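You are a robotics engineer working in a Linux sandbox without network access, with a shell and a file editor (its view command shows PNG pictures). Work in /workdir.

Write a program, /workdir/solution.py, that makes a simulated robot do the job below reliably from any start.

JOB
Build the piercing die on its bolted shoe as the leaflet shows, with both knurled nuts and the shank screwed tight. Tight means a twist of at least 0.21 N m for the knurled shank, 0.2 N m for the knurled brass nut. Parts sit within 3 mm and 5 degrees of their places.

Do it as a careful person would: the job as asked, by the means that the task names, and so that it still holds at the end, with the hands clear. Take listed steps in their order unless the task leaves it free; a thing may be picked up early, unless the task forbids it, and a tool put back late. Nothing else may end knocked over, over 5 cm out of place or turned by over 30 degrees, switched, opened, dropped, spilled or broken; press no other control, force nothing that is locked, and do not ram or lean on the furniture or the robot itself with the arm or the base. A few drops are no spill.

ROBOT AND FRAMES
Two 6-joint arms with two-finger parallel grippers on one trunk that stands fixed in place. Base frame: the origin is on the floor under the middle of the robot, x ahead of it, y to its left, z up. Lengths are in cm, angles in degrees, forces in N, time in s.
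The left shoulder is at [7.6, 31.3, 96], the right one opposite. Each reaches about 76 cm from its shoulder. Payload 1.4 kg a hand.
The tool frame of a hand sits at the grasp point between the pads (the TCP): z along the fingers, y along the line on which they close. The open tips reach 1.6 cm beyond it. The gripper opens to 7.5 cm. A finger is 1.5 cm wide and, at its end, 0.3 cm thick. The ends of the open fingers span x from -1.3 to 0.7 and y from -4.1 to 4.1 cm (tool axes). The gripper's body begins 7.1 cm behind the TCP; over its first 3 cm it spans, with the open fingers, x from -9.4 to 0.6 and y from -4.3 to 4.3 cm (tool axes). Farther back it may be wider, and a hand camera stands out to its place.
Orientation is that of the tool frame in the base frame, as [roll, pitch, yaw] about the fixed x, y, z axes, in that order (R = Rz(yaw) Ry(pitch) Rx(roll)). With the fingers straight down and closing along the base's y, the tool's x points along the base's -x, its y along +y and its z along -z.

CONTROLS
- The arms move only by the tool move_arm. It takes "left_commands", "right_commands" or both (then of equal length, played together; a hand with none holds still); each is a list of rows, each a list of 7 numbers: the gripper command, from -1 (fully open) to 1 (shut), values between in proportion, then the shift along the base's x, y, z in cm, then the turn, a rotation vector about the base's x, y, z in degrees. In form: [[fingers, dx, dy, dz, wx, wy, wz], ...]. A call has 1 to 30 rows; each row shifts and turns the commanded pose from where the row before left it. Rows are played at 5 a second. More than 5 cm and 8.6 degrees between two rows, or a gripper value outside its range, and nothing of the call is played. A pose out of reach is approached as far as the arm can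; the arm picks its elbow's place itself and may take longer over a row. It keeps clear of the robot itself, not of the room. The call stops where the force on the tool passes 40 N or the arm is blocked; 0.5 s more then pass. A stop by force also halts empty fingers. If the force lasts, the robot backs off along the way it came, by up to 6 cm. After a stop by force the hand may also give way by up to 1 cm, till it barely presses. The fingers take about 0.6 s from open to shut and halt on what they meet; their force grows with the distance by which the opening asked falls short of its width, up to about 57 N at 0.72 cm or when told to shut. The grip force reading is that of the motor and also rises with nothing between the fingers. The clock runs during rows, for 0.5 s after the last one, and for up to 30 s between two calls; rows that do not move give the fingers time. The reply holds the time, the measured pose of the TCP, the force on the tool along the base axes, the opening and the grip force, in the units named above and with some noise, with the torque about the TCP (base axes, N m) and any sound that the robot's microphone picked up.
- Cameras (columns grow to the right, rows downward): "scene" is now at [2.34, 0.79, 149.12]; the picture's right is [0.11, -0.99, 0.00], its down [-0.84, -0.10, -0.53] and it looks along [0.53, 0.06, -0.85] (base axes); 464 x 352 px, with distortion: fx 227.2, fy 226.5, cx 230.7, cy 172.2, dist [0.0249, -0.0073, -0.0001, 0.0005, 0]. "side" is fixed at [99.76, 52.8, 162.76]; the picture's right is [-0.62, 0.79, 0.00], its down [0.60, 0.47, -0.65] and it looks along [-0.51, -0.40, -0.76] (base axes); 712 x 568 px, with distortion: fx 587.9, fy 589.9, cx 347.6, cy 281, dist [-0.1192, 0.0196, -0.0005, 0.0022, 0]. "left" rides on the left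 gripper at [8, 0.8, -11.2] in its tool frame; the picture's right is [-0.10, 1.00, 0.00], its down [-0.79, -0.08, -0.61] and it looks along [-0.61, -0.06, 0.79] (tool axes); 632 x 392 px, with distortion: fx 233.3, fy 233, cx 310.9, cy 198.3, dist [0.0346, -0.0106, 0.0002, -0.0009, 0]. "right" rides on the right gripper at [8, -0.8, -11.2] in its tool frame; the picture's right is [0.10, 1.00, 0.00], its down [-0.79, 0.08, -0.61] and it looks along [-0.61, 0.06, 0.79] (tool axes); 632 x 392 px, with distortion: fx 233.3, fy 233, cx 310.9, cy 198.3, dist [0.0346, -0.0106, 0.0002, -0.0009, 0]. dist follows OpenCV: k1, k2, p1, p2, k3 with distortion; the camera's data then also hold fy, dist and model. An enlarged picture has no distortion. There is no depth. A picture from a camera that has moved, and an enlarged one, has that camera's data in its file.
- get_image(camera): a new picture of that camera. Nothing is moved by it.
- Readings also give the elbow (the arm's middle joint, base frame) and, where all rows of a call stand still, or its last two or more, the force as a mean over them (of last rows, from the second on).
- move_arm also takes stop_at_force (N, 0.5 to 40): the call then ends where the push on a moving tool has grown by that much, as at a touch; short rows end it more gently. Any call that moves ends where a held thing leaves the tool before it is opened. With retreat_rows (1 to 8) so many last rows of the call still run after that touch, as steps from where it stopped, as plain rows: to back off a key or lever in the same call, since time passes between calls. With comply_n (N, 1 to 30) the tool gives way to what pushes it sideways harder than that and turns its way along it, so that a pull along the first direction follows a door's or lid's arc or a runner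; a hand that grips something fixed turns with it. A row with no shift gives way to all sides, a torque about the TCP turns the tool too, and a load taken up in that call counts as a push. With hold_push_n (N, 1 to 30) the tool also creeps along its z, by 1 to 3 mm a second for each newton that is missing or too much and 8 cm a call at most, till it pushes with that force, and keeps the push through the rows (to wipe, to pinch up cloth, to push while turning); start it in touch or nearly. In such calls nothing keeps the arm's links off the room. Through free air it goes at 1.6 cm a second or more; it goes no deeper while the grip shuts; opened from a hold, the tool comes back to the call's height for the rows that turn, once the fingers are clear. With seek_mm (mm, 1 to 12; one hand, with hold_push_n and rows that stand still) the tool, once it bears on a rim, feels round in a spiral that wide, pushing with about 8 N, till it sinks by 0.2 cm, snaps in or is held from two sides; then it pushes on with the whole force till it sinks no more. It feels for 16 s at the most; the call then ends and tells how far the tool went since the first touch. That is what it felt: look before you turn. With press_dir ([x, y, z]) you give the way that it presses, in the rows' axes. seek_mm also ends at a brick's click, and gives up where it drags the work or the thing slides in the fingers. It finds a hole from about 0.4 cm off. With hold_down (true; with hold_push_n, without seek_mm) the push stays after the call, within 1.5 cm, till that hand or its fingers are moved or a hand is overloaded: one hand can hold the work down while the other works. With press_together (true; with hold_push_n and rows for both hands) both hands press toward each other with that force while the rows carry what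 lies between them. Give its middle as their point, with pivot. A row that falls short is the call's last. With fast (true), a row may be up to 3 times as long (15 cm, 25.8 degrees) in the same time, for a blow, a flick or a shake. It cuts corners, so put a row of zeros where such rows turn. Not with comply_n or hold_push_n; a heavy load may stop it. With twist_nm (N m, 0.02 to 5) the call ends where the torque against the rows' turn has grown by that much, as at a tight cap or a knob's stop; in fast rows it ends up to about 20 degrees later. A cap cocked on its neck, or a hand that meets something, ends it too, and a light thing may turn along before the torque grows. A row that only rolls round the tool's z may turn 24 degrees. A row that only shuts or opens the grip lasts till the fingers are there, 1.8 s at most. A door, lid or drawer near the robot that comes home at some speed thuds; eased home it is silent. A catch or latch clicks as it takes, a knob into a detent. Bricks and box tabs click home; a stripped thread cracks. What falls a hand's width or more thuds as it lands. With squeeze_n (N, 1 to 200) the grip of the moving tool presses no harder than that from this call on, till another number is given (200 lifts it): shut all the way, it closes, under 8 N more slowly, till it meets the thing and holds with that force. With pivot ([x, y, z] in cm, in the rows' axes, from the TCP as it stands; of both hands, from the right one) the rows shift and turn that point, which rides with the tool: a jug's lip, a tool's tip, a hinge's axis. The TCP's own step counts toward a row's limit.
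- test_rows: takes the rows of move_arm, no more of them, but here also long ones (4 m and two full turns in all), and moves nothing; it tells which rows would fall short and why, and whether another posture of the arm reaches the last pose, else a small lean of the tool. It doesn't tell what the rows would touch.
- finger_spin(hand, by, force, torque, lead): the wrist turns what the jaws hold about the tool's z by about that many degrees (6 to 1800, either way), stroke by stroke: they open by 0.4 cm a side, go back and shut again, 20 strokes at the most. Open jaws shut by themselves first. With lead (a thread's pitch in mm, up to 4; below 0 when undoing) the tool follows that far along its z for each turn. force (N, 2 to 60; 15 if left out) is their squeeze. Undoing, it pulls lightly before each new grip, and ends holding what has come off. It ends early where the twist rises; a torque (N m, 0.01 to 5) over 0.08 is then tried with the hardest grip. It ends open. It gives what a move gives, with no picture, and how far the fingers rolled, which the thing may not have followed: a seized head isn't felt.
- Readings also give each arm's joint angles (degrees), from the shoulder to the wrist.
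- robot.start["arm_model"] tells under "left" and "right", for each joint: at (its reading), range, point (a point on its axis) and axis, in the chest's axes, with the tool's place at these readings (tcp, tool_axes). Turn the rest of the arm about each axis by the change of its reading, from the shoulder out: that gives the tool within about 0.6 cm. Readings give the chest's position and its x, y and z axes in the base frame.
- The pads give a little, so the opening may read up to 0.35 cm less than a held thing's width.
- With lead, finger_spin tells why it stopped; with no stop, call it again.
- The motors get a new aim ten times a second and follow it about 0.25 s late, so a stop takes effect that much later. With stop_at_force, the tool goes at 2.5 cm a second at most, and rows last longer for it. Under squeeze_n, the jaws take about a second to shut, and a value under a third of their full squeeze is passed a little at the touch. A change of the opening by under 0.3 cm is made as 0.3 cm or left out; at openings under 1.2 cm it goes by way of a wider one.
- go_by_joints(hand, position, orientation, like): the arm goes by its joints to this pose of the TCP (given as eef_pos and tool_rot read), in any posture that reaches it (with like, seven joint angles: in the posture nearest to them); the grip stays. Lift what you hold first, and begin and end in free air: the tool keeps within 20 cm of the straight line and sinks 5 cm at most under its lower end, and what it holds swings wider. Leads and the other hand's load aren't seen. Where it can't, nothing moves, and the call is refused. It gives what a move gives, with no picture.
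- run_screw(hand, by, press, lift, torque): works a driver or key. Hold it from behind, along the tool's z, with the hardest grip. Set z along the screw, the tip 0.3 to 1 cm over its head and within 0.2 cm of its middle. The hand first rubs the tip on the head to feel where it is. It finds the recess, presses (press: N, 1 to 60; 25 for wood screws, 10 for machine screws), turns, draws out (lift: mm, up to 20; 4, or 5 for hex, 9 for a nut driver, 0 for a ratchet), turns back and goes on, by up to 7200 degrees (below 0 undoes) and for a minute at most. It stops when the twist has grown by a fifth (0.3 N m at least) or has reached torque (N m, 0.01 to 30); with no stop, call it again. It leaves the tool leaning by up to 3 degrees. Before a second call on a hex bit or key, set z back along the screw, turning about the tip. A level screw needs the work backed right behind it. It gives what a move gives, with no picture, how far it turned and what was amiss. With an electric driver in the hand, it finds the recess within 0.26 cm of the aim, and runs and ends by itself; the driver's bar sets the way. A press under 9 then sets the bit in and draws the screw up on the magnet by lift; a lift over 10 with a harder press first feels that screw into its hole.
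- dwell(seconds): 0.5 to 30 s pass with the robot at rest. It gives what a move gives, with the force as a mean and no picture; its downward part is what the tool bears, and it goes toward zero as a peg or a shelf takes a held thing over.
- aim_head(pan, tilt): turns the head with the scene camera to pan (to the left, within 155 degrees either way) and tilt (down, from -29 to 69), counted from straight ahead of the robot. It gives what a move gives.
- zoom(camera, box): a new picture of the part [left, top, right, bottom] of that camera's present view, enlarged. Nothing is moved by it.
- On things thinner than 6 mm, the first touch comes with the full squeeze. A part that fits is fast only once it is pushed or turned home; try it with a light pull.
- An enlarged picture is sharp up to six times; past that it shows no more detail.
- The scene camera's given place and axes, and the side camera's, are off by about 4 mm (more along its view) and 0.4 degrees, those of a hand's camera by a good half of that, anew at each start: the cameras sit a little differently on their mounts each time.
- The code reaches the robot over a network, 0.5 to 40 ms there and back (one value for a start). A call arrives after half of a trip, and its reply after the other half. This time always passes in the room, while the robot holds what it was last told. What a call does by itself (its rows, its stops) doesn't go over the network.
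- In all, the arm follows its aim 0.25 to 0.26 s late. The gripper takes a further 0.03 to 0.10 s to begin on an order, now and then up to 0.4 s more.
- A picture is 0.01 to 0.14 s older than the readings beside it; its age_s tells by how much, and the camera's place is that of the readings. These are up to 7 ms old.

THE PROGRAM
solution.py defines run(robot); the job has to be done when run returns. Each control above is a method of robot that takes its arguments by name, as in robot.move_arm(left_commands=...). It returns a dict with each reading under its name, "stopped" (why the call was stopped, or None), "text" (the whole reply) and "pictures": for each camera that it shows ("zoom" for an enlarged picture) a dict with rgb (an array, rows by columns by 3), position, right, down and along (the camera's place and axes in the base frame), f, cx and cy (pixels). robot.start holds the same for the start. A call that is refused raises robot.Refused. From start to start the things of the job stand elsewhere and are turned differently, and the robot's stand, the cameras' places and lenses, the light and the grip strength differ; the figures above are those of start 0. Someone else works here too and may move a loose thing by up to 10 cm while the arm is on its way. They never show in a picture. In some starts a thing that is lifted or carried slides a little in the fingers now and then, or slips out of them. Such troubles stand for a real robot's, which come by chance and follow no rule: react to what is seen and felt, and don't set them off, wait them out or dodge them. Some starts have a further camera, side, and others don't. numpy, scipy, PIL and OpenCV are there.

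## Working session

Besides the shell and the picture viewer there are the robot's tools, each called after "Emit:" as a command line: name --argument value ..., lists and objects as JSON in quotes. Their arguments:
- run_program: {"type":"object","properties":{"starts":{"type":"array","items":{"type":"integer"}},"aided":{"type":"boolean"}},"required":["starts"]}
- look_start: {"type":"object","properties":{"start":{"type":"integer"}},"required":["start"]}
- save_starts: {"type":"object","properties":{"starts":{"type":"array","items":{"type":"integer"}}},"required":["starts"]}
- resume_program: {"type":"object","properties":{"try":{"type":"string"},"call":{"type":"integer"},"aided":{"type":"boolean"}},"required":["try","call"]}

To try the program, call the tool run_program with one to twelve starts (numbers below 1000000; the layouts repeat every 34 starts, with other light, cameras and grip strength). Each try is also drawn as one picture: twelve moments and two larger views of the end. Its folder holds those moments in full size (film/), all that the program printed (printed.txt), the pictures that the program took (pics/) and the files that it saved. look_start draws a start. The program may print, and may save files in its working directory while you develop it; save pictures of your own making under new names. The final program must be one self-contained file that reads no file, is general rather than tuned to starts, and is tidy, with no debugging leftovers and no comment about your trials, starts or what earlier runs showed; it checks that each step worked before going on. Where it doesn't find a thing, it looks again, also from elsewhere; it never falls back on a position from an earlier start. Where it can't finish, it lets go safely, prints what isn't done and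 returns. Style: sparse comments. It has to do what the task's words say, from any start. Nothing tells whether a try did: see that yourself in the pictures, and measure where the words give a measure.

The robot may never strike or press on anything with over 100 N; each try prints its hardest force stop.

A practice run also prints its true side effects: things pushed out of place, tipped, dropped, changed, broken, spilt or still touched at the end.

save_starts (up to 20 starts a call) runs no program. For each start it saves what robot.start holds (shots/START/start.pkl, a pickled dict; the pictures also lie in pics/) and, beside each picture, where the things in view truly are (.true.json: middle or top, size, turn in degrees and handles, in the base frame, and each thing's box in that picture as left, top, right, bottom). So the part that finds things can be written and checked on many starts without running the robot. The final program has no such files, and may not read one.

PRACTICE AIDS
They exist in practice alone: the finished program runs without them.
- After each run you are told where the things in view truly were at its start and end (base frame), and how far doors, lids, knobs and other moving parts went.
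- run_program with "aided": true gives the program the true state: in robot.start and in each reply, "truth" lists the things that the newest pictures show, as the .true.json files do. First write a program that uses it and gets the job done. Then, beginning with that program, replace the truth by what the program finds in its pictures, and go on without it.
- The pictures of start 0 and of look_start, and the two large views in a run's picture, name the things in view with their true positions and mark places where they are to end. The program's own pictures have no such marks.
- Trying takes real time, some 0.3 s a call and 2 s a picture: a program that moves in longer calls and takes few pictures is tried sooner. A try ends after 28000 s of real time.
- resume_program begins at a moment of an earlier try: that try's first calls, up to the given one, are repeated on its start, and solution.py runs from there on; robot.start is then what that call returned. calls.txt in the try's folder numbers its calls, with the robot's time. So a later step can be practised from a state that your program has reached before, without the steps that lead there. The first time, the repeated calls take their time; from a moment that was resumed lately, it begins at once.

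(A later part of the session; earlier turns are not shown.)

```bash
cd /workdir && cat src/f_plan.py
```

```text
# ---------------------------------------------------------------- planning

MARGINS = (0, .2, .4, .6, 1., 1.6, 2.4)
TIGHTNESS = np.array([np.inf, 10, 5, 2.5, 1.3, .5, .15, 0])
EYE = np.array([8, 0, -11.2])
DETOUR = 3.5
STROKE_STEP, KNURL_TIP = 4, .45

# One carry: the part is taken at the pose `start`, with the tool at `grasp` in its frame, and brought to the pose `end`.
Carry = namedtuple('Carry', 'cost arm grasp start end final')


def spaced(a, b, step):
    return np.linspace(a, b, int((b - a) / step) + 2)


@lru_cache
def hand_cloud(opening):
    """Points on the hand, its camera and the wrist (tool frame), and the room that each should keep beneath it."""
    points = []
    for z in (1.6, 1.2, .6, -.2, -1.3, -2.3, -3.3, -4.2, -5, -5.8):
        xs = spaced(Finger.back(z) + .05, .6, .5 if z > 0 else 1.1)
        points += [(x, side * (opening / 2 + u), z) for x in xs for u in (0, Finger.thickness(z)) for side in (1, -1)]
    half = max(4.6, opening / 2 + 3.2)
    points += [(x, y, -6.1) for x in spaced(-9.8, 1, 1.4) for y in spaced(-half, half, 1.4)]
    points += [(x, y, -8.8) for x in (-9.8, 1) for y in spaced(-half, half, 1.4)]
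    points += [(x, y, z) for x, z in ((3, -12), (5, -11.5), (7, -10.3), (8.5, -10.3), (9.6, -11.5), (9.6, -13.5)) for y in (-2, 0, 2)]
    points += [(7.5 * np.cos(a) - 4.4, 7.5 * np.sin(a), z) for a in np.arange(0, 6.2, .4) for z in (-15, -22)]
    points = np.array(points)
    return points, .02 + .055 * (TIP - points[:, 2])


def placed(T, P):
    return P @ np.swapaxes(T[..., :3, :3], -1, -2) + T[..., None, :3, 3]


class Room:
    """Height maps of the things on the table, widened by each margin, and a side from which hands should come by choice."""

    def __init__(self, bodies, favour=np.zeros(3)):
        heights, self.favour = relief(bodies), favour
        (x0, x1), (y0, y1) = cells(np.array([[-10, -41], [16.8, 41]]))
        heights[x0:x1, y0:y1] = 92
        self.maps = [cv2.dilate(heights, disc(margin / CELL)) for margin in MARGINS]

    def gap(self, P, margin=-1):
        return P[..., 2] - self.maps[margin][cells(P)]

    def clearance(self, T, opening):
        """How many of the margins the hand keeps in each of the poses T."""
        cloud, sink = hand_cloud(round(opening, 1))
        kept = np.zeros(len(T), int)
        for first in range(0, len(T), 500):
            rows = np.arange(first, min(first + 500, len(T)))
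            P = placed(T[rows], cloud)
            at, z = np.ravel_multi_index(cells(P), CELLS), P[..., 2] - sink
            for k in reversed(range(len(MARGINS))):
                free = (z > self.maps[k].take(at)).all(1)
                kept[rows[free]] = k + 1
                rows, at, z = rows[~free], at[~free], z[~free]
        return kept

    def hidden(self, T, point):
        """The share of the way from a point to the hand's camera that is barred."""
        way = placed(T, EYE[None]) - point
        return (self.gap(point + np.linspace(.12, .8, 14)[:, None] * way, 1) < 0).mean(-1)


def upright_grasp(tip, tilt):
    """A hold from above on a part's axis, with the lowest corner of the fingers at a height."""
    cross, sine = np.clip(tilt / 45, -.3, .42), np.sin(np.radians(tilt))
    height = tip + max((.6 - cross) * sine, -(.55 + cross) * sine)
    return frame(height * Z) @ hinge(1, -tilt) @ DOWN @ frame((-cross, 0, -TIP))


def cross_grasp(shape, tilt):
    """A hold on a turned part that lies on its side."""
    grip = shape.grip
    height = max((grip.low + grip.high) / 2, grip.high - 1.3)
    bite = min(.5, apply(shape.lying, height * Z)[2] - .35)
    return frame(height * Z) @ hinge(1, -tilt) @ DOWN @ frame((.1 * bite, 0, bite - TIP))


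def grasps_of(shape, fallen):
    grasps = [upright_grasp(shape.grip.tip, tilt) for tilt in range(-30, 51, 5)]
    # The camera has to see past the block to the end of the shoe, and both ends of the holder.
    if shape is BLOCK:
        grasps = [shifted(G, -2 * X) for G in grasps]
    if shape is HOLDER:
        grasps = [hinge(2, yaw) @ G for yaw in range(45, 136, 15) for G in grasps]
    if fallen:
        grasps += [cross_grasp(shape, side * tilt) for tilt in range(35, 146, 5) for side in (1, -1)]
    cloud, sink = hand_cloud(round(shape.grip.width + 1.2, 1))
    body = Shape('', [Round([(0, shape.grip.width / 2), (shape.high[2], shape.grip.width / 2)])]) if shape.round else shape
    return np.array([G for G in grasps if (body.distance(apply(G, cloud)) > sink).all()])


def is_lying(pose):
    return abs(pose[2, 2]) < .6


def equivalents(shape, pose, rolls=(0,)):
    """The poses that look like this one and in which the fingers close level, or rolled by so much around a lying part."""
    if not shape.round:
        return pose @ hinge(2, np.array([0, 180]))
    if is_lying(pose):
        level = frame(pose[:3, 3], turn(Z * heading(pose[:3, 2])) @ turn(Y * angle(Z, pose[:3, 2])))
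        poses = level @ hinge(2, np.add.outer([0, 180], rolls).ravel())
    else:
        poses = frame(pose[:3, 3], None if pose[2, 2] > 0 else turn(180 * Y)) @ hinge(2, np.arange(0, 360, 12))
    if shape in REVERSIBLE:
        poses = np.concatenate([poses, poses @ frame(shape.high[2] * Z) @ hinge(1, 180)])
        poses = poses[poses[:, 2, 2] > -.6]
    return poses


def strain(arm, T, rise=0.0, bend=52):
    """How hard it is for an arm to take the poses T and to rise from them. It is unsteady with less than a certain bend."""
    low, high = arm.joints_for(T), arm.joints_for(shifted(T, rise * Z))
    left = np.minimum(slack(low), slack(high))
    return np.where(left > 0, 3 * np.maximum(1 - left / 10, 0) ** 2 + (np.maximum(bend - low[..., 2], 0) / 9) ** 2, np.inf)


class Station:
    """A place where a part is taken or set down, with the cost of each arm and grasp there."""

    def __init__(self, room, arms, grasps, poses, opening, rise=5, easy_tilt=30, bend=52, extra=0.0, sight=None):
        self.poses = poses
        T = poses[:, None] @ grasps
        tilt = np.degrees(np.arccos(np.clip(-T[..., 2, 2], -1, 1)))
        cost = np.where(tilt < 62, (tilt / easy_tilt) ** 2, np.inf) + (T[..., 2, 1] / .3) ** 2 + np.reshape(extra, (-1, 1))
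        cost = np.array([cost + norm(room.favour) - T[..., :3, 0] @ room.favour + strain(arm, T, rise, bend) for arm in arms])
        some = np.isfinite(cost).any(0)
        T = T[some]
        sight = T[:, None, :3, 3] + T[:, None, :3, 2] if sight is None else sight
        cost[:, some] += TIGHTNESS[room.clearance(T, min(opening, WIDEST))] + np.minimum(12 * room.hidden(shifted(T, 2 * Z), sight), 3)
        self.cost, self.best = cost.min(1), cost.argmin(1)

    def choice(self, other=0.0):
        """The least cost together with other costs, the numbers of its arm and grasp, and the part's pose."""
        total = self.cost + other
        k, g = np.unravel_index(total.argmin(), total.shape)
        return total[k, g], k, g, self.poses[self.best[k, g]]


def free_spots(room, corners, start):
    """Open places on the table: the best of each strip in front of the robot, and one near the part."""
    P = np.stack(np.meshgrid(np.arange(26, 48, 1.), np.arange(-50, 51, 1.), TABLE + .3), -1).reshape(-1, 3)
    reach = cv2.distanceTransform((room.maps[0] < TABLE + .1).astype(np.uint8), cv2.DIST_L2, 5)[cells(P)] * CELL
    reach = np.minimum(reach, [inland(corners, p) - 2 for p in P])
    merit = np.minimum(reach, 11) - .03 * abs(P[:, 0] - 38) - .01 * norm(P - start)
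    picks = [np.argmax(np.where(abs(P[:, 1] - y) <= 8, merit, -99)) for y in (-40, -24, -8, 8, 24, 40)]
    return [P[k] - .3 * Z for k in picks if reach[k] > 2.5]


def relay_stations(room, corners, arms, body, grasps, fallen):
    shape, stations, opening = body.shape, [], body.shape.grip.width + 1.2
    for spot in free_spots(room, corners, body.middle):
        rests = [shifted(rest, spot) for rest in ([flat(0, 0, 0, yaw) for yaw in range(0, 180, 15)] if not shape.round else [
            flat(0, 0, 0, yaw) @ shape.lying for yaw in range(0, 360, 30)] if fallen else [])]
        for rest in rests:
            P = apply(rest, shape.skin[:200])
            if room.maps[4][cells(P)].max() < TABLE + .1 and min(inland(corners, p) for p in P[:20]) > 3:
                stations.append(Station(room, arms, grasps, equivalents(shape, rest), opening))
        if shape.round:
            leans = [0] + ([8, -8, 16, -16] if fallen and shape is SHANK else [])
            poses = [equivalents(shape, frame(spot + Z * shape.high[0] * np.sin(np.radians(abs(lean))))) @ hinge(1, lean) for lean in leans]
            extra = np.repeat(np.square(leans) / 100, len(poses[0])) + 15 * (shape in UNSTEADY)
            stations.append(Station(room, arms, grasps, np.concatenate(poses), opening, extra=extra))
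    return stations


def start_station(room, arms, body, grasps):
    return Station(room, arms, grasps, equivalents(body.shape, body.pose, (0, -7, 7, -14, 14, -21, 21)), body.shape.grip.width + 1.2)


def plan_carry(room, corners, arms, body, goal=None, fallen=False):
    """The first carry of the cheapest way to bring a part to a goal station, or else to any open place."""
    fallen = body.shape.round and (fallen or body.axis[2] < .6)
    grasps = grasps_of(body.shape, fallen)
    start, end = start_station(room, arms, body, grasps), goal(grasps) if goal else None
    if np.isinf(start.cost.min()):
        return None

    def link(a, b, rest=0.0):
        cost, k, g, pose = a.choice(b.cost)
        return Carry(cost + rest, arms[k], grasps[g], pose, b.poses[b.best[k, g]], b is end)

    options = [link(start, end)] if end else []
    if not end or options[0].cost > start.cost.min() + end.cost.min() + DETOUR:
        relays = relay_stations(room, corners, arms, body, grasps, fallen)
        rests = np.array([DETOUR + link(relay, end).cost if end else 0.0 for relay in relays])
        if end and relays:
            costs = np.array([relay.cost.ravel() for relay in relays])
            hops = np.array([(costs + cost).min(1) for cost in costs]) + DETOUR
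            for _ in range(2):
                rests = np.minimum(rests, (hops + rests).min(1))
        options += [link(start, relay, rest) for relay, rest in zip(relays, rests)]
    best = min(options, key=lambda carry: carry.cost, default=None)
    if body.shape in UNSTEADY and not fallen and (not best or best.cost > 15):
        return plan_carry(room, corners, arms, body, goal, True)
    return best if best and np.isfinite(best.cost) else None


def pushed(body, point, way):
    """The poses through which a part slides while a point of it is pushed along a way."""
    poses, point, step, spread = [body.pose], apply(inv(body.pose), point), way / 6, body.shape.radius ** 2 / 3.5
    for _ in range(6):
        middle = apply(poses[-1], body.shape.middle)
        lever = (apply(poses[-1], point) - middle) * (1, 1, 0)
        shift = (spread * step + lever * (lever @ step)) / (spread + lever @ lever)
        poses.append(nudged(poses[-1], np.r_[shift, np.degrees(np.cross(lever, shift)) / spread], middle))
    return np.array(poses)


def finger_tip_poses(arm, point):
    """Poses with the tips of the shut fingers at a point."""
    toward = flat(*point, heading(point - base_of(arm.side)))
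    T = np.array([toward @ hinge(1, -lean) @ hinge(2, roll) @ DOWN @ frame(-TIP * Z) for lean in range(0, 46, 15) for roll in range(-90, 91, 45)])
    T[:, 2, 3] += point[2] - placed(T, hand_cloud(0)[0])[..., 2].min(1)
    return T


def plan_nudge(room, arms, points, out, top, marks):
    """The arm and the pose with which shut fingers stand just off an upright face, near one of some points, and see some marks."""
    options, hand = [], Body(hand_shape(0), np.eye(4))
    for arm in arms:
        for point in points:
            T = finger_tip_poses(arm, point)
            P = placed(T, hand_cloud(0)[0])
            T[:, :3, 3] += np.outer(.6 - np.where(P[..., 2] < top + .4, (P - point) @ out, 9).min(1), out)
            cost = strain(arm, T, 4, 58) + strain(arm, shifted(T, -2 * out)) + 10 * (1 + T[:, 2, 2]) + 2 * arm.parked
            cost += TIGHTNESS[room.clearance(T, 0)] + TIGHTNESS[room.clearance(shifted(T, 2 * Z - .8 * out), 0)]
            cost += [12 * np.mean(~arm.lens.inside(arm.lens.project(M)) | hand.hides(M, arm.lens.eye, .1)) for M in placed(inv(T), marks)]
            options.append((cost.min() + .3 * norm(point - points[0]), arm, T[cost.argmin()]))
    best = min(options, key=lambda option: option[0])
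    return best[1:] if np.isfinite(best[0]) else None


def plan_shove(room, full_room, corners, arms, body):
    """The arm, and the first and last pose of its shut fingers, that push a part to where it is easiest to take."""
    P, grasps, options = body.points(), grasps_of(body.shape, body.axis[2] < .6), []
    floor = P[:, 2].min()
    for way in hinge(2, np.arange(0, 360, 30))[:, :3, 0]:
        aside = (P - body.middle) @ np.cross(Z, way)
        for share in (0,) if body.shape.round and not is_lying(body.pose) else (-.65, 0, .65):
            row = P[abs(aside - share * aside.max()) < .4]
            point = row[(row @ way).argmin()] * (1, 1, 0) + floor * Z
            for length in (3.5, 6):
                slid = pushed(body, point, way * length)
                swept = placed(slid, body.shape.skin[:100]).reshape(-1, 3)
                crowded = np.mean(room.maps[0][cells(swept)] > floor + .3)
                if crowded > .03 or min(inland(corners, p) for p in swept[-20:]) < 2:
                    continue
                after = min(start_station(room, arms, Body(body.shape, slid[-1]), grasps).cost.min(), 20 + nearness(arms, slid[-1]))
                for arm in arms:
                    T = finger_tip_poses(arm, point + .3 * Z)
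                    first = np.concatenate([shifted(T, -way * back) for back in (1.3, 2.2)])
                    last = np.tile(shifted(T, way * (length - .7)), (2, 1, 1))
                    cost = strain(arm, first, 3) + strain(arm, last, 3) + 4 * (1 + first[:, 2, 2])
                    if np.isfinite(cost).any():
                        cost += TIGHTNESS[full_room.clearance(first, 0)] + TIGHTNESS[room.clearance(last, 0)]
                        cost += TIGHTNESS[room.clearance((first + last) / 2, 0)]
                        options.append((cost.min() + after + 200 * crowded + .1 * length, arm, first[cost.argmin()], last[cost.argmin()]))
    best = min(options, key=lambda option: option[0], default=[np.inf])
    return best[1:] if np.isfinite(best[0]) else None


def nearness(arms, pose):
    return min(abs(norm((pose[:3, 3] - base_of(arm.side))[:2]) - 40) for arm in arms)


def lifted(arm, q, level, inward=0.0):
    """The joints with the tool raised to a level: straight up as far as they reach, then by the shoulder."""
    T = arm.pose_at(q)
    out = (T[:3, 3] - base_of(arm.side)) * (1, 1, 0)
    way = Z * max(level - T[2, 3], 0) - unit(out) * np.clip(norm(out) - 35, 0, inward)
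    for step in arm.joints_for(np.array([shifted(T, way * share) for share in np.linspace(.1, 1, 10)])):
        if slack(step) < min(slack(q), 0) - .5:
            break
        q = step
    return q - np.eye(6)[1] * np.degrees(max(level - arm.pose_at(q)[2, 3], 0) / norm(out))


def route(room, arm, goal, opening):
    """Corners in joint space of the lowest way to a goal on which the hand and its load stay well clear."""
    cloud, sink = hand_cloud(round(opening, 1))
    if arm.held:
        load = apply(arm.in_hand, arm.held.shape.skin[:200])
        cloud, sink = np.vstack([cloud, load]), np.r_[sink, np.zeros(len(load))]
    options = []
    lowest = min(arm.pose[2, 3], arm.pose_at(goal)[2, 3])
    for inward in (0, 10):
        for level in np.arange(lowest, 109, 2.):
            corners = [arm.q, lifted(arm, arm.q, level, inward), lifted(arm, goal, level, inward), goal]
            across = np.linspace(*corners[1:3], int(abs(corners[2] - corners[1]).max() / 2.5) + 2)
            ends = np.vstack([np.linspace(*corners[:2], 5), np.linspace(*corners[2:], 5)])
            lack = max(2 - (room.gap(placed(arm.pose_at(across), cloud)) - sink).min(), 0)
            lack += max(-(room.gap(placed(arm.pose_at(ends), cloud), 2) - sink).min(), 0)
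            options.append((round(lack, 1), len(options), corners))
            if lack == 0:
                return corners
    return min(options)[2]


def seat_station(room, arms, seat, pose, grasps):
    poses = equivalents(seat.shape, shifted(pose, seat.drop * Z))
    rise = seat.entry - seat.z - seat.drop + 2
    station = Station(room, arms, grasps, poses, seat.shape.grip.width + .7, rise, 24, 64, sight=pose[:3, 3] + Z * (seat.entry - seat.z + .5))
    # The foot of a long part is hidden from a camera right above it.
    slant = np.degrees(np.arccos(unit(placed(grasps, EYE[None])[:, 0])[:, 2]))
    station.cost += (np.maximum(20 - slant, 0) / 5) ** 2 * (seat.shape in (PILLAR, PUNCH))
    return station


def viewpoints(room, arm, point, distances, slant=38):
    """Joints from which a hand's camera looks at a point, so many degrees off the fingers' way: one for each of three sides."""
    found, sight = [], turn(-Y * slant) @ Z
    for spin in np.array([-55, 0, 55]) * arm.side:
        poses = np.array([flat(*point, heading(point - base_of(arm.side)) + spin) @ hinge(1, -tilt) @ DOWN @ frame(-EYE - far * sight)
                          for far in distances for tilt in (-10, 0, 10, 20, 30)])
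        joints = arm.joints_for(poses)
        fine = (slack(joints) > 5) & (poses[:, 2, 3] > TABLE + 11) & (room.clearance(shifted(poses, -3 * Z), WIDEST) > 6)
        found += list(joints[fine][:1])
    return found


def stroke_poses(room, arm, place, opening):
    """The best clockwise run of tool poses around an upright part, with its merit."""
    options = []
    for tilt in range(15, 46, 5):
        yaws = heading(place - base_of(arm.side)) + np.arange(120, -121, -STROKE_STEP)
        poses = frame(place) @ hinge(2, yaws) @ upright_grasp(KNURL_TIP, tilt)
        joints = arm.joints_for(poses)
        fine = (slack(joints) > 1) & (room.clearance(poses, opening) > 0)
        for bend in (55, 45, 35):
            run = max(np.split(np.arange(len(fine)), np.flatnonzero(~fine | (joints[:, 2] < bend))), key=len)[1:]
            options.append((len(run) - tilt / 4 + .8 * bend - 99 * (len(run) < 12), poses[run]))
    return max(options, key=lambda option: option[0])
```

```bash
cd /workdir && cat src/g_job.py
```

```text
# ---------------------------------------------------------------- the job

def strictness(along, about, R=np.eye(3)):
    """Weights for a miss of pose, from what may be left along (cm) and about (degrees) the axes R."""
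    return np.kron(np.eye(2), R.T) / np.r_[along, about][:, None]


def level_axes(pose):
    """Level axes whose y is the line on which the fingers close."""
    return turn(Z * (heading(pose[:3, 1]) - 90))


class Bench:
    """What is known to be on the table, and the ways of finding out."""

    def __init__(self, robot):
        self.robot = robot
        self.arms = [Arm(robot, 'left'), Arm(robot, 'right')]
        self.shoe = self.corners = None
        # A pending part is on its seat, but not yet known to be home. Ghosts are finds that a closer look refuted.
        self.fixtures, self.loose, self.built, self.pending, self.ghosts = [], [], {}, None, []
        self.favour, self.mishap, self.finished = np.zeros(3), None, False

    @property
    def assembly(self):
        return [self.shoe, *self.built.values()]

    def things(self, without=None):
        return [b for b in [*self.assembly, self.pending, *self.fixtures, *self.loose] if b and b is not without]

    def room(self, without=None):
        return Room(self.things(without), self.favour)

    def near(self, body, distance=14):
        return [b for b in self.things(body) if norm(b.middle - body.middle) < b.shape.radius + distance]

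    def missing(self):
        wanted = [seat.shape for seat in SEATS if seat not in self.built]
        for body in filter(None, [*self.loose, self.pending]):
            wanted.remove(body.shape)
        return wanted

    def seat_pose(self, seat, like=None):
        pose = self.shoe.pose @ frame((seat.x, 0, seat.z))
        return pose if like is None else min(equivalents(seat.shape, pose), key=lambda T: abs(T - like).sum())

    def guided(self, seat, z, like):
        """The pose of a part that its guide holds at a level over the shoe's foot, turned like the given pose."""
        afloat = seat.shape in AFLOAT and HOLDER_SEAT in self.built
        guides = [b for b in self.assembly if b.shape is (HOLDER if afloat else seat.guide)]
        if not seat.shape.round and len(guides) == 2:
            a, b = (apply(g.pose, (0, 0, z + TABLE - g.position[2])) for g in guides)
            place, yaw = (a + b) / 2, heading(a - b)
        else:
            place = apply(self.shoe.pose, (seat.x, 0, z))
            guide = min(guides, key=lambda g: norm(g.position - place))
            if guide is not self.shoe:
                own = next(s for s, body in self.built.items() if body is guide)
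                place = apply(guide.pose @ inv(self.seat_pose(own, guide.pose)), place)
            yaw = heading(guide.pose[:3, 0])
        turned = heading(like[:3, 0])
        return flat(*place[:2], TABLE + z, turned if seat.shape.round else turned + wrap(yaw - turned, 180))

    # ------------------------------------------------------------ getting about

    def travel(self, arm, goal, opening=None):
        for other in self.arms:
            if other is not arm and not self.park(other):
                raise Trouble('the other arm is in the way')
        room, widest = self.room(), max(arm.opening, opening or 0)
        for _ in range(2):
            corners = route(room, arm, goal, widest)
            if opening is not None:
                if room.clearance(arm.pose[None], widest)[0] < 5:
                    arm.follow(arm.sweep(corners[:2]))
                    corners = [arm.q, *corners[2:]]
                arm.set_opening(opening)
            if arm.follow(arm.sweep(corners)) or abs(arm.q - goal).max() < 3:
                return
            if arm.reply['stopped']:
                break
        raise Trouble('the arm was stopped on its way')

    def hover(self, arm, pose, height, opening=None):
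        self.travel(arm, lifted(arm, arm.joints_for(pose), pose[2, 3] + height), opening)

    def park(self, arm):
        for _ in range(3):
            if not arm.parked:
                arm.follow(arm.sweep(route(self.room(), arm, arm.home, arm.opening)))
        return arm.parked

    # ------------------------------------------------------------ looking over the table

    def prepare(self):
        for arm in self.arms:
            self.park(arm)
            arm.find_fingers()
            note('mount', arm.mount[:3, 3])  # dev
        for pan, tilt in ((0, 57), (10, 52), (-10, 61)):
            overview = take_overview(self.robot, pan, tilt)
            self.corners, leaflet = overview.corners, overview.leaflet()
            known = [leaflet] if leaflet else []
            known += find_parts(overview, known, [SHOE, RACK] + [seat.shape for seat in SEATS])
            trace('survey', overview, known)  # dev
            self.fixtures = [b for b in known if b.shape in (LEAFLET, RACK)]
            self.loose = [b for b in known if b.shape.grip]
            self.shoe = next((Body(SHOE, b.pose) for b in known if b.shape is SHOE), None)
            if self.shoe and not self.missing():
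                break
        if not self.shoe:
            raise Trouble('the shoe was not found')
        self.loose += find_parts(overview, self.things(), self.missing(), True)
        # Views of the shoe tell how each arm's readings err.
        for arm in self.arms:
            for joints in viewpoints(self.room(), arm, self.shoe.middle, (24, 28, 32)):
                with suppress(Trouble):
                    self.travel(arm, joints, WIDEST)
                    self.look_at_assembly(arm, 4)

    def survey(self):
        """Looks over the table again, for what has moved or fallen."""
        for arm in self.arms:
            self.park(arm)
        overview = take_overview(self.robot)
        self.loose = [body for body in self.loose if overview.confirms(body, self.near(body))]
        note('survey for', [s.name for s in self.missing()])  # dev
        self.loose += find_parts(overview, self.things(), self.missing(), True, self.ghosts)
        trace('survey', overview, self.things())  # dev

    def look_around(self, shape, first):
        """Seeks a part with the hands' cameras, outward from a place."""
        grid = [np.array([x, y, TABLE]) for x in (32, 47, 62) for y in self.shoe.position[1] + np.arange(-48, 49, 24)]
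        for place in [first * (1, 1, 0) + TABLE * Z] + sorted(grid, key=lambda p: norm(p - first)):
            arm = min(self.arms, key=lambda arm: norm(place - base_of(arm.side)))
            for joints in viewpoints(self.room(), arm, place, (34, 40), 14)[1:2]:
                self.travel(arm, joints, WIDEST)
                view = arm.picture(place[None], 10)
                hand = arm.hand(view)
                if lock_on(view, [Body(b.shape, b.pose) for b in self.things() if b.shape is not LEAFLET], [hand], hand) < .4:
                    hand.move_to(arm.pose)
                overview = Overview([view])
                overview.keep_to(self.corners)
                self.loose += find_parts(overview, self.things(), [s for s in self.missing() if s is shape], True)
                trace('around', view, self.things())  # dev
            if shape not in self.missing():
                return

    # ------------------------------------------------------------ looking closely

    def fit_loose(self, arm, view, body, pose, stray, sway=0.0):
        """Fits a loose part from a pose, and the hand with it. Returns how well, the part's pose and the hand."""
        trial, lying = Body(body.shape, pose), is_lying(pose)
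        perched = trial.points(300)[:, 2].min() > TABLE + .25
        lean = 1.5 if body.shape in (PILLAR, PUNCH) and not lying else 3 if perched and lying else .7 if perched else .2
        spin = 0 if body.shape.round and not lying else 1 + 10 * stray
        trial.loosen(leeway((stray, stray, .04 + .3 * stray * (perched and lying)), (lean, lean, spin)))
        view.pose = arm.pose @ arm.mount
        hand = arm.hand(view)
        hand.give = hand.give + leeway(sway, sway)
        others = [hand, *self.near(body)]
        score = lock_on(view, [trial], others, hand)
        refine([view], [trial], others, (2, 1.5), hand)
        note('  look %s %.2f' % (body.name, score), 'body', offset(trial), 'hand', offset(hand))  # dev
        trace('look', view, [trial], *others)  # dev
        return score, trial.pose, hand

    def look_at(self, arm, body, stray):
        """Finds a loose part in a new picture. Returns how it has to be moved, or None if it lies otherwise than was planned."""
        start = body.pose
        for sway in (0, 1):
            view = arm.picture(body.points(200), .8 + 3 * max(stray, sway))
            fits = [self.fit_loose(arm, view, body, start, stray, sway)]
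            if fits[0][0] > .65:
                break
        else:
            view.pose = arm.pose @ arm.mount
            levels = {TABLE, round(body.points(300)[:, 2].min(), 1)}
            rests = [shifted(rest, (*(body.middle - apply(rest, body.shape.middle))[:2], z))
                     for rests in rests_of(body.shape, True) for rest in rests for z in levels]
            fits += [self.fit_loose(arm, view, body, pose, .2) for pose in likeliest(view, body.shape, rests, 6)]
        score, pose, hand = max(fits, key=lambda fit: fit[0] + .08 * (fit is fits[0]))
        if score < .45:
            self.loose.remove(body)
            self.ghosts.append(body)
            raise Trouble(f'the {body.name} is not where it was')
        arm.learn(hand)
        body.pose = pose
        change = difference(start, pose, body.shape.middle)
        return pose @ inv(start) if norm(change[:3]) < 1.5 and norm(change[3:]) < 15 else None

    def look_in_hand(self, arm, view, others):
        held = arm.held
        pivot, R = apply(inv(held.pose), arm.pose[:3, 3] + arm.pose[:3, 2]), level_axes(arm.pose)
        fits, start = [], held.pose
        for slip in (1, 3, 7):
            held.pose = start
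            spin = 0 if held.shape.round and not is_lying(start) else slip * (1.5 if held.shape is HOLDER else .7)
            held.loosen(leeway((.12 * slip, .06, .12 * slip), (.7, 1.2 * slip, spin), R), pivot)
            fits.append((lock_on(view, [held], others) - .01 * slip, held.pose))
            if fits[-1][0] > .7:
                break
        score, held.pose = max(fits, key=lambda fit: fit[0])
        held.expected = held.expected if len(fits) == 1 else held.pose
        if score < .42:
            trace('lost', view, [held], *others)  # dev
            held.pose = start
            raise Trouble(f'the {held.name} was not seen in the hand')
        return score

    def loosen_assembly(self, poses):
        for body, pose in zip(self.assembly, poses):
            body.pose = pose
        for seat, body in self.built.items():
            shape, afloat = body.shape, body.shape in AFLOAT and HOLDER_SEAT in self.built
            stray, lean, spin = {PILLAR: (.05, .2 if afloat else 1.2, 0), SPRING: (.1, 1.2, 0), HOLDER: (.18, .2, 1.5)}.get(
                shape, (.05, .2, 0 if shape.round else .4))
            body.loosen(leeway((stray, stray, .02), (lean, lean, spin)), 1.2 * Z)
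            body.expected = self.guided(seat, seat.z, body.pose) if shape.round and shape is not SPRING else self.seat_pose(seat, body.pose)
            body.pose = body.expected if afloat else body.pose
            body.riders = [b for b in self.assembly if shape is HOLDER and b.shape in AFLOAT]

    def locate_hand(self, arm, views, others):
        """Fits the hand against the assembly; if need be with more leeway, and from scattered starts."""
        hand, before, tried = arm.hand(*views), [body.pose for body in self.assembly], []
        narrow, scatter = hand.give, np.random.default_rng(0).normal(size=(14, 6)) * np.repeat([1, 2], 3)
        for widening, start in [(0, np.zeros(6)), (1, np.zeros(6)), *((9, start) for start in scatter)]:
            self.loosen_assembly(before)
            hand.give = narrow + widening * leeway(.4, .8)
            hand.move_to(nudged(arm.pose, start, arm.pose[:3, 3]))
            score = lock_on(views[-1], self.assembly, [hand, *others], hand) - .008 * widening
            if score > .6:
                return hand
            note('  poor lock %.2f' % score, offset(hand))  # dev
            if not widening: trace('poor', views[-1], self.assembly, hand, *others)  # dev
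            tried.append((score, hand.give, hand.pose, [body.pose for body in self.assembly]))
        score, hand.give, pose, poses = max(tried, key=lambda fit: fit[0])
        self.loosen_assembly(poses if score > .42 else before)
        hand.move_to(pose if score > .42 else arm.pose)
        if score <= .42:
            raise Trouble('the assembly was not recognised')
        return hand

    def look_at_seat(self, arm, seat):
        """Fits the held part and the hand against the assembly."""
        held = arm.held
        P = held.points(300)
        mouth = apply(self.shoe.pose, (seat.x, 0, seat.entry))
        views = [arm.picture(np.vstack([P, mouth]), .6)] if held.shape.round else []
        around = self.shoe.points(400)
        views.append(arm.picture(np.vstack([P, around[norm((around - mouth)[:, :2]) < (7 if held.shape.round else 12)]]), .8))
        own = self.look_in_hand(arm, views[0], [arm.hand(), *self.assembly])
        hand = self.locate_hand(arm, views, [held])
        refine(views, [held, *self.assembly], [hand], (4, 3, 2, 1.5), hand)
        note('  seat look %.2f %.2f %.2f' % (own, agreement(views[0], [held], [hand, *self.assembly]), agreement(views[-1], self.assembly, [hand, held])), 'held', offset(held), 'hand', offset(hand))  # dev
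        for view in views: trace('seat', view, [held, *self.assembly], hand)  # dev
        arm.in_hand = inv(hand.pose) @ held.pose
        arm.learn(hand)

    def look_at_assembly(self, arm, margin=.8):
        view = arm.picture(np.vstack([body.points(200) for body in self.assembly if body.shape in (SHOE, HOLDER)]), margin)
        others = [self.pending] if self.pending else []
        hand = self.locate_hand(arm, [view], others)
        refine([view], self.assembly, [hand, *others], (3, 2, 1.5), hand)
        trace('assembly', view, self.assembly, hand, *others)  # dev
        note('  assembly look', arm.name, '%.2f' % agreement(view, self.assembly, [hand, *others]), 'hand', offset(hand))  # dev
        arm.learn(hand)

    def inspect(self):
        """Looks at the whole assembly, from the robot's side and as steeply as an arm can."""
        middle, room = self.shoe.middle + 5 * Z, self.room()

        def drawback(stand):
            arm, pose = stand[0], stand[0].pose_at(stand[1])
            return angle(middle - apply(pose, EYE), -Z) + 30 * abs(pose[:3, 0] @ self.shoe.pose[:3, 0]) + 12 * arm.parked

        stands = [(arm, joints) for arm in self.arms for far in (23, 26, 29) for joints in viewpoints(room, arm, middle, [far])]
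        if not stands:
            raise Trouble('the assembly cannot be looked at')
        arm, joints = min(stands, key=drawback)
        self.travel(arm, joints, 0)
        self.look_at_assembly(arm)

    def measure(self, arm, seat, heights, enough):
        """How far above its seat the pending part is, sought about some heights; None if it is not seen there."""
        body, start, fits = self.pending, self.pending.pose, []
        home, around = self.guided(seat, seat.z, start), self.shoe.points(400)
        P = apply(home, body.shape.skin[:200])
        view = arm.picture(np.vstack([P, P + max(heights) * Z, around[norm((around - body.position)[:, :2]) < 5]]), .8)
        body.pose = shifted(home, heights[0] * Z)
        hand = self.locate_hand(arm, [view], [body])
        home = self.guided(seat, seat.z, start)
        for height in heights:
            body.pose = shifted(home, height * Z)
            body.loosen(leeway((.06, .06, .4), (1, 1, 0 if body.shape.round else .5)))
            score = lock_on(view, [body], [hand, *self.assembly])
            miss = difference(home, body.pose, body.shape.middle)
            fits.append((score * (miss[2] > -.3 and norm(miss[:2]) < .3), body.pose, body.expected))
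            if fits[-1][0] > .8:
                break
        score, body.pose, body.expected = max(fits, key=lambda fit: fit[0])
        refine([view], [body, *self.assembly], [hand], (3, 2, 1.5), hand)
        note('  check %s %.2f' % (body.name, score), difference(home, body.pose), 'hand', offset(hand))  # dev
        trace('check', view, [body, *self.assembly], hand)  # dev
        arm.learn(hand)
        if score < enough:
            body.pose = start
            return None
        rim = P if not body.shape.round else apply(home, np.zeros((1, 3)))
        return (apply(body.pose @ inv(home), rim) - rim)[:, 2].max()

    def check(self, seat):
        """How far above its seat the pending part is. Looks from other sides if need be."""
        place = self.seat_pose(seat)[:3, 3]
        heights = [0, *np.arange(min(self.pending.position[2] - place[2], seat.entry - seat.z), .3, -1.5), seat.entry - seat.z - .3]
        stands = [(arm, None) for arm in self.arms if norm(arm.pose[:2, 3] - place[:2]) < 8]
        arm = min(self.arms, key=lambda arm: norm(place - base_of(arm.side)))
        stands += [(arm, joints) for joints in viewpoints(self.room(), arm, self.pending.middle, (20, 24, 28), 30)]
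        for arm, joints in stands:
            if joints is not None:
                self.travel(arm, joints, WIDEST)
            with suppress(Trouble):
                height = self.measure(arm, seat, heights, .55)
                if height is not None:
                    return height
        self.pending = None
        raise Trouble(f'the {seat.shape.name} is not at its seat')
```

```bash
cd /workdir && cat tools/lib.py; cat src/dev_main.py; cat src/x_try.py; ls runs/020_start42 runs/020_start42/state | head -60; grep -n "found\|PILLAR\|pillar" runs/020_start42/log.txt | cut -c1-200 | head -60
```

```text
import sys,time;sys.path.insert(0,'/workdir/tools')
from common import *
for _f in sorted(glob.glob('/workdir/src/[a-w]_*.py')): exec(compile(open(_f).read(),_f,'exec'))
def overlay(view,bodies,others=(),sc=1,labels=None):
    im=cv2.resize(view.rgb,None,fx=sc,fy=sc,interpolation=cv2.INTER_CUBIC) if sc!=1 else view.rgb.copy()
    for k,b in enumerate(bodies):
        P,_=outline(view,b,list(bodies)+list(others),3)
        for u,v in (view.project(apply(b.pose,P))+.5)*sc-.5 if len(P) else []:
            im[int(round(v)),int(round(u))]=(255,0,255) if b.give is not None else (0,255,255)
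        if labels: cv2.putText(im,labels[k],tuple(int(x) for x in view.project(b.middle)*sc+(12,-12)),0,.45,(255,255,255))
    return im
SH={s.name:s for s in (SHOE,RACK,LEAFLET,BLOCK,STRIPPER,HOLDER,BUTTON,PIN,SPACER,NUT,PILLAR,SPRING,BUSH,PUNCH,DISC,SHANK)}
def calib(items,make,D,names,reaches=(6,4,3,2,2,1.5,1.5),rest=None):
    """items: (view, body(loosened), others); make(D)->solids"""
    for reach in reaches:
        S=Shape('x',make(D));n=len(names);H=np.zeros((n,n));g=np.zeros(n)
        for v,b,oth in items:
            b.shape=S;refine([v],[b],oth,(reach,reach))
            step=2.5*norm(b.middle-v.eye)/v.f*1.00037
            eye=apply(inv(b.pose),v.eye)
            def pts(S): return [np.vstack(x) for x in zip(*[e for s in S for e in s.edges(eye,step)])]
            P,Dd=pts(S.solids);W=apply(b.pose,P)
            keep=~np.any([crosses(s,P,eye,-.015) for s in S.solids],0)&v.inside(v.project(W))
            for o in oth: keep&=~o.hides(W,v.eye,.1 if o.name=='hand' else -.015)
            uv,nn=drawn(v,b,P,Dd);miss,w=v.nearest_edges(uv,nn,reach);w=w*keep/(1+(miss/max(.5,reach/3))**2)/3
            J=[]
            for k in range(6):
                d=np.zeros(6);d[k]=1e-3
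                J.append(((v.project(apply(nudged(b.pose,d,apply(b.pose,b.pivot)),P))-uv)*nn).sum(1)/1e-3)
            for nm in names:
                d=dict(D);d[nm]+=1e-6;P2=pts(make(d))[0]
                J.append(((v.project(apply(b.pose,P2))-uv)*nn).sum(1)/1e-6 if P2.shape==P.shape else 0*miss)
            J=np.array(J).T;pr=np.linalg.inv(b.give);A=J.T@(J*w[:,None]);A[:6,:6]+=pr;r=J.T@(w*miss);r[:6]-=pr@offset(b)
            K=np.linalg.solve(A[:6,:6],A[:6,6:]);H+=A[6:,6:]-A[6:,:6]@K;g+=r[6:]-K.T@r[:6]
        d=np.linalg.solve(H+np.eye(n)*20,g)
        for nm,x in zip(names,d): D[nm]=float(D[nm]+x)
    sd=np.sqrt(np.diag(np.linalg.inv(H+np.eye(n))))
    print(len(items),' '.join('%s=%.3f(%.3f)'%(nm,D[nm],s) for nm,s in zip(names,sd)))
def nudge_to(v,b,others,reach,blur=1.5):
    P,Dd=outline(v,b,others,2.5)
    if len(P)<12: return 0
    uv,n=drawn(v,b,P,Dd);s,at=peak(slide(v.edges,uv,n,reach,blur))
    c=b.middle;b.pose=shifted(b.pose,v.on_level(v.project(c)+at-reach,c[2])-c);return s
def note(*a): print(*a)
def trace(*a): pass
def load_trace(path):
    d=pickle.load(open(path,'rb'));T=d['pose']
    v=View(dict(rgb=cv2.imdecode(d['png'],1),f=d['f'],cx=d['centre'][0],cy=d['centre'][1],position=T[:3,3],right=T[:3,0],down=T[:3,1],along=T[:3,2]))
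    def un(t):
        b=Body(hand_shape(t[5]) if t[0]=='hand' else SH[t[0]],t[1]);b.give,b.expected,b.pivot=t[2:5];return b
    return v,[un(t) for t in d['bodies']],[un(t) for t in d['others']]


import os, sys, pickle, time, traceback
sys.stdout = open('log.txt', 'w', buffering=1)
np.set_printoptions(precision=2, suppress=True, linewidth=200)
DEV = dict(calls=0, t=0.0, n=0, pics=0)
SH = {s.name: s for s in (SHOE, RACK, LEAFLET, BLOCK, STRIPPER, HOLDER, BUTTON, PIN, SPACER, NUT, PILLAR, SPRING, BUSH, PUNCH, DISC, SHANK)}
os.makedirs('tr', exist_ok=True)
START = int(os.getcwd().split('start')[-1].split('_')[0])


def note(*a):
    print('%d %.0f' % (DEV['calls'], DEV['t']), *a)


def trace(tag, view, bodies, *others):
    im = view.rgb.copy()
    for b in bodies:
        P, _ = outline(view, b, [*bodies, *others], 5)
        for u, v in view.project(apply(b.pose, P)) if len(P) else []:
            im[int(round(v)), int(round(u))] = (255, 0, 255)
    name = 'tr/%04d_%s' % (DEV['calls'], tag)
    while os.path.exists(name + '.jpg'): name += '_'
    cv2.imwrite(name + '.jpg', im[..., ::-1], [cv2.IMWRITE_JPEG_QUALITY, 92])
    pack = lambda b: (b.name, b.pose, b.give, b.expected, b.pivot, b.shape.solids[0].half * 2 if b.name == 'hand' else 0)
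    pickle.dump(dict(png=cv2.imencode('.webp', view.rgb, [cv2.IMWRITE_WEBP_QUALITY, 97])[1], f=view.f, centre=view.centre, pose=view.pose,
                     bodies=[pack(b) for b in bodies], others=[pack(b) for b in others]), open(name + '.pkl', 'wb'))


class Counted:
    Refused = None

    def __init__(self, robot):
        self.robot, self.start, self.Refused = robot, robot.start, robot.Refused

    def __getattr__(self, name):
        def call(**kw):
            t0 = time.time()
            r = getattr(self.robot, name)(**kw)
            DEV.setdefault('real', {}).setdefault(name, []).append(time.time() - t0)
            DEV['calls'] += 1
            DEV['t'] = r.get('t', DEV['t'])
            if 't' in r:
                pickle.dump((name, kw, {k: v for k, v in r.items() if k not in ('pictures', 'arm_model')}), open('moves.pkl', 'ab'))
                DEV['last'] = {k: v for k, v in r.items() if k != 'pictures'}
            if r.get('stopped') or 'out of reach' in r.get('text', '') or 'sound' in r.get('text', '').lower() or 'hear' in r.get('text', '').lower():
                note('   >>', name, r.get('stopped'), '|', ' / '.join(l for l in r['text'].split('\n') if not l.startswith(('left_', 'right_', 'chest', 'head', 't:')))[:500])
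            return r
        return call


def checkpoint(job):
    import io
    class P(pickle.Pickler):
        def persistent_id(self, o):
            if isinstance(o, Shape) and o.name in SH: return ('shape', o.name)
            if isinstance(o, Seat): return ('seat', SEATS.index(o))
            if isinstance(o, Counted): return ('robot', '')
            if isinstance(o, type) and globals().get(o.__name__) is o and o.__module__ == Job.__module__: return ('class', o.__name__)
    os.makedirs('state', exist_ok=True)
    P(open('state/%d.pkl' % DEV['calls'], 'wb')).dump((job, dict(DEV)))
    note('checkpoint', {k: (len(v), round(sum(v))) for k, v in DEV.get('real', {}).items()}, 'cpu %.0f' % time.process_time())


def resumed(robot):
    if robot.start['t'] < .01:
        return None
    class U(pickle.Unpickler):
        def persistent_load(self, p):
            return {'shape': SH.get, 'seat': lambda k: SEATS[k], 'robot': lambda k: robot, 'class': globals().get}[p[0]](p[1])
    job, dev = U(open(open('/workdir/resume.txt').read().strip(), 'rb')).load()
    DEV.update(dev)
    for arm in job.arms:
        note('resumed', robot.start['t'], dev['t'], robot.start.get(arm.name + '_eef_pos'), dev['last'][arm.name + '_eef_pos'])
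    return job


_run = run
PATIENCE = 1900


def run(robot):
    robot = Counted(robot)
    job = resumed(robot)
    if not job:
        return _run(robot)
    try:
        job.build()
        job.free_hands()
    except Exception:
        traceback.print_exc(file=sys.stdout)
runs/020_start42:
calls.txt
film
film.png
log.txt
moves.pkl
pics
printed.txt
solution.py
state
tr

runs/020_start42/state:
116.pkl
146.pkl
165.pkl
183.pkl
199.pkl
217.pkl
257.pkl
297.pkl
353.pkl
400.pkl
69.pkl
88.pkl
5:17 10   found shoe 0.88 [44.32  5.13 74.  ] [0. 0. 1.]
6:17 10   found rack 0.80 [51.68 30.52 74.  ] [-0.  0.  1.]
7:17 10   found pillar 0.68 [52.44 39.06 74.6 ] [-0.   -0.01  1.  ]
8:17 10   found pillar 0.67 [52.01 34.09 74.6 ] [-0.   -0.01  1.  ]
9:17 10   found punch 0.57 [51.26 25.63 74.6 ] [-0. -0.  1.]
10:17 10   found punch 0.57 [51.59 29.62 74.6 ] [-0.   -0.01  1.  ]
11:17 10   found holder 0.98 [ 32.94 -22.83  74.  ] [ 0. -0.  1.]
12:17 10   found stripper 1.02 [29.86 38.62 74.  ] [0. 0. 1.]
13:17 10   found block 1.11 [35.94 26.39 74.  ] [0. 0. 1.]
14:17 10   found spring 1.05 [ 39.03 -17.88  74.  ] [-0.  0.  1.]
15:17 10   found spring 1.05 [52.23 -8.66 74.  ] [-0.  0.  1.]
16:17 10   found nut 1.03 [ 45.41 -40.12  74.  ] [ 0. -0.  1.]
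17:17 10   found spacer 1.01 [40.93 42.62 74.  ] [0. 0. 1.]
18:17 10   found spacer 0.99 [45.45 42.65 74.  ] [0. 0. 1.]
19:17 10   found nut 0.95 [35.21  5.64 74.  ] [-0.  0.  1.]
20:17 10   found disc 0.92 [ 55.05 -21.95  74.  ] [ 0. -0.  1.]
21:17 10   found bush 0.81 [30.49 -3.92 74.  ] [-0. -0.  1.]
22:17 10   found bush 0.72 [57.2  5.1 74. ] [0. 0. 1.]
23:17 10   found shank 0.59 [ 44.78 -24.54  75.69] [ 0.21  0.97 -0.1 ]
24:17 10   found button 0.73 [45.66 26.75 74.  ] [0. 0. 1.]
25:17 10   found button 0.71 [44.76 20.34 74.  ] [0. 0. 1.]
26:17 10   found pin 0.66 [60.78 37.41 74.  ] [-0. -0.  1.]
467:353 524 PILLAR -8.5 left cost 0.9 tilt -5 elbow 68/57 [52.44 39.06 74.6 ] [-0.   -0.01  1.  ] final
469:355 529   look pillar 0.66 body [ 0.17  0.39 -0.    0.32  0.74 -0.  ] hand [-0.06 -0.13  0.26 -0.06 -0.05 -0.  ]
471:357 530   look pillar 0.63 body [-0.   -0.   -0.   -0.53 -0.1  -0.  ] hand [0.03 0.02 0.03 0.05 0.   0.  ]
472:358 530   look pillar 0.62 body [-0.    0.   -0.   -0.02  0.03 -0.  ] hand [ 0.06 -0.06  0.14  0.   -0.02 -0.  ]
473:358 530   look pillar 0.61 body [-0.   -0.04  0.01  0.06  0.18 -0.  ] hand [ 0.01  0.11 -0.11  0.01 -0.02  0.  ]
474:358 530   look pillar 0.62 body [-0.02  0.02 -0.    0.78  0.37  0.  ] hand [ 0.04 -0.06  0.09 -0.08 -0.03 -0.  ]
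475:358 530   look pillar 0.37 body [ 0.    0.03  0.01  0.27 -0.04  0.87] hand [-0.   -0.08 -0.02 -0.03 -0.   -0.01]
476:358 530   look pillar 0.71 body [-0.02 -0.11 -0.   -0.    0.   -1.03] hand [ 0.04  0.27  0.03  0.1  -0.03  0.04]
477:358 530   look pillar 0.37 body [ 0.03  0.04  0.    0.   -0.    1.58] hand [-0.07 -0.1  -0.02 -0.05  0.02 -0.03]
478:358 530   look pillar 0.70 body [-0.04 -0.12 -0.   -0.    0.   -5.37] hand [ 0.1   0.28  0.03  0.11 -0.04  0.15]
479:358 530 PILLAR -8.5 left cost 1.0 tilt -5 elbow 63/56 [52.01 34.09 74.6 ] [-0.   -0.01  1.  ] final
481:360 534   look pillar 0.65 body [ 0.06  0.41 -0.    0.14  0.66  0.  ] hand [-0.02 -0.08  0.03 -0.03 -0.06  0.  ]
483:362 535   look pillar 0.67 body [ 0.01  0.03  0.   -0.19 -0.16  0.  ] hand [-0.09 -0.2  -0.02 -0.01  0.02  0.01]
489:Trying again: the pillar slipped out of the fingers
492:380 546 survey for ['pillar']
493:380 546   found pillar 0.67 [51.97 34.14 74.6 ] [-0.01 -0.02  1.  ]
494:380 546 PILLAR -8.5 left cost 1.0 tilt -5 elbow 63/56 [51.97 34.14 74.6 ] [-0.01 -0.02  1.  ] final
496:382 553   look pillar 0.65 body [ 0.15  0.27 -0.    0.25  0.6  -0.  ] hand [-0.06 -0.1   0.18 -0.05 -0.05 -0.  ]
498:384 554   look pillar 0.67 body [-0.   -0.   -0.   -0.54  0.35 -0.  ] hand [ 0.01  0.04  0.01  0.06 -0.03 -0.  ]
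518:400 572   check pillar 0.93 [-0.02 -0.02  0.01 -0.31  0.33 -0.  ] hand [ 0.08  0.03 -0.03 -0.14 -0.3   0.12]
521:Trying again: the pillar is out of reach
525:Trying again: the pillar is out of reach
528:Trying again: the pillar is out of reach
531:Trying again: the pillar is out of reach
534:Trying again: the pillar is out of reach
537:Trying again: the pillar is out of reach
540:Trying again: the pillar is out of reach
543:Trying again: the pillar is out of reach
546:Trying again: the pillar is out of reach
549:Trying again: the pillar is out of reach
552:Not done: pillar, spring, spring, bush, bush, holder, punch, punch, disc, shank, centring of the holder
```

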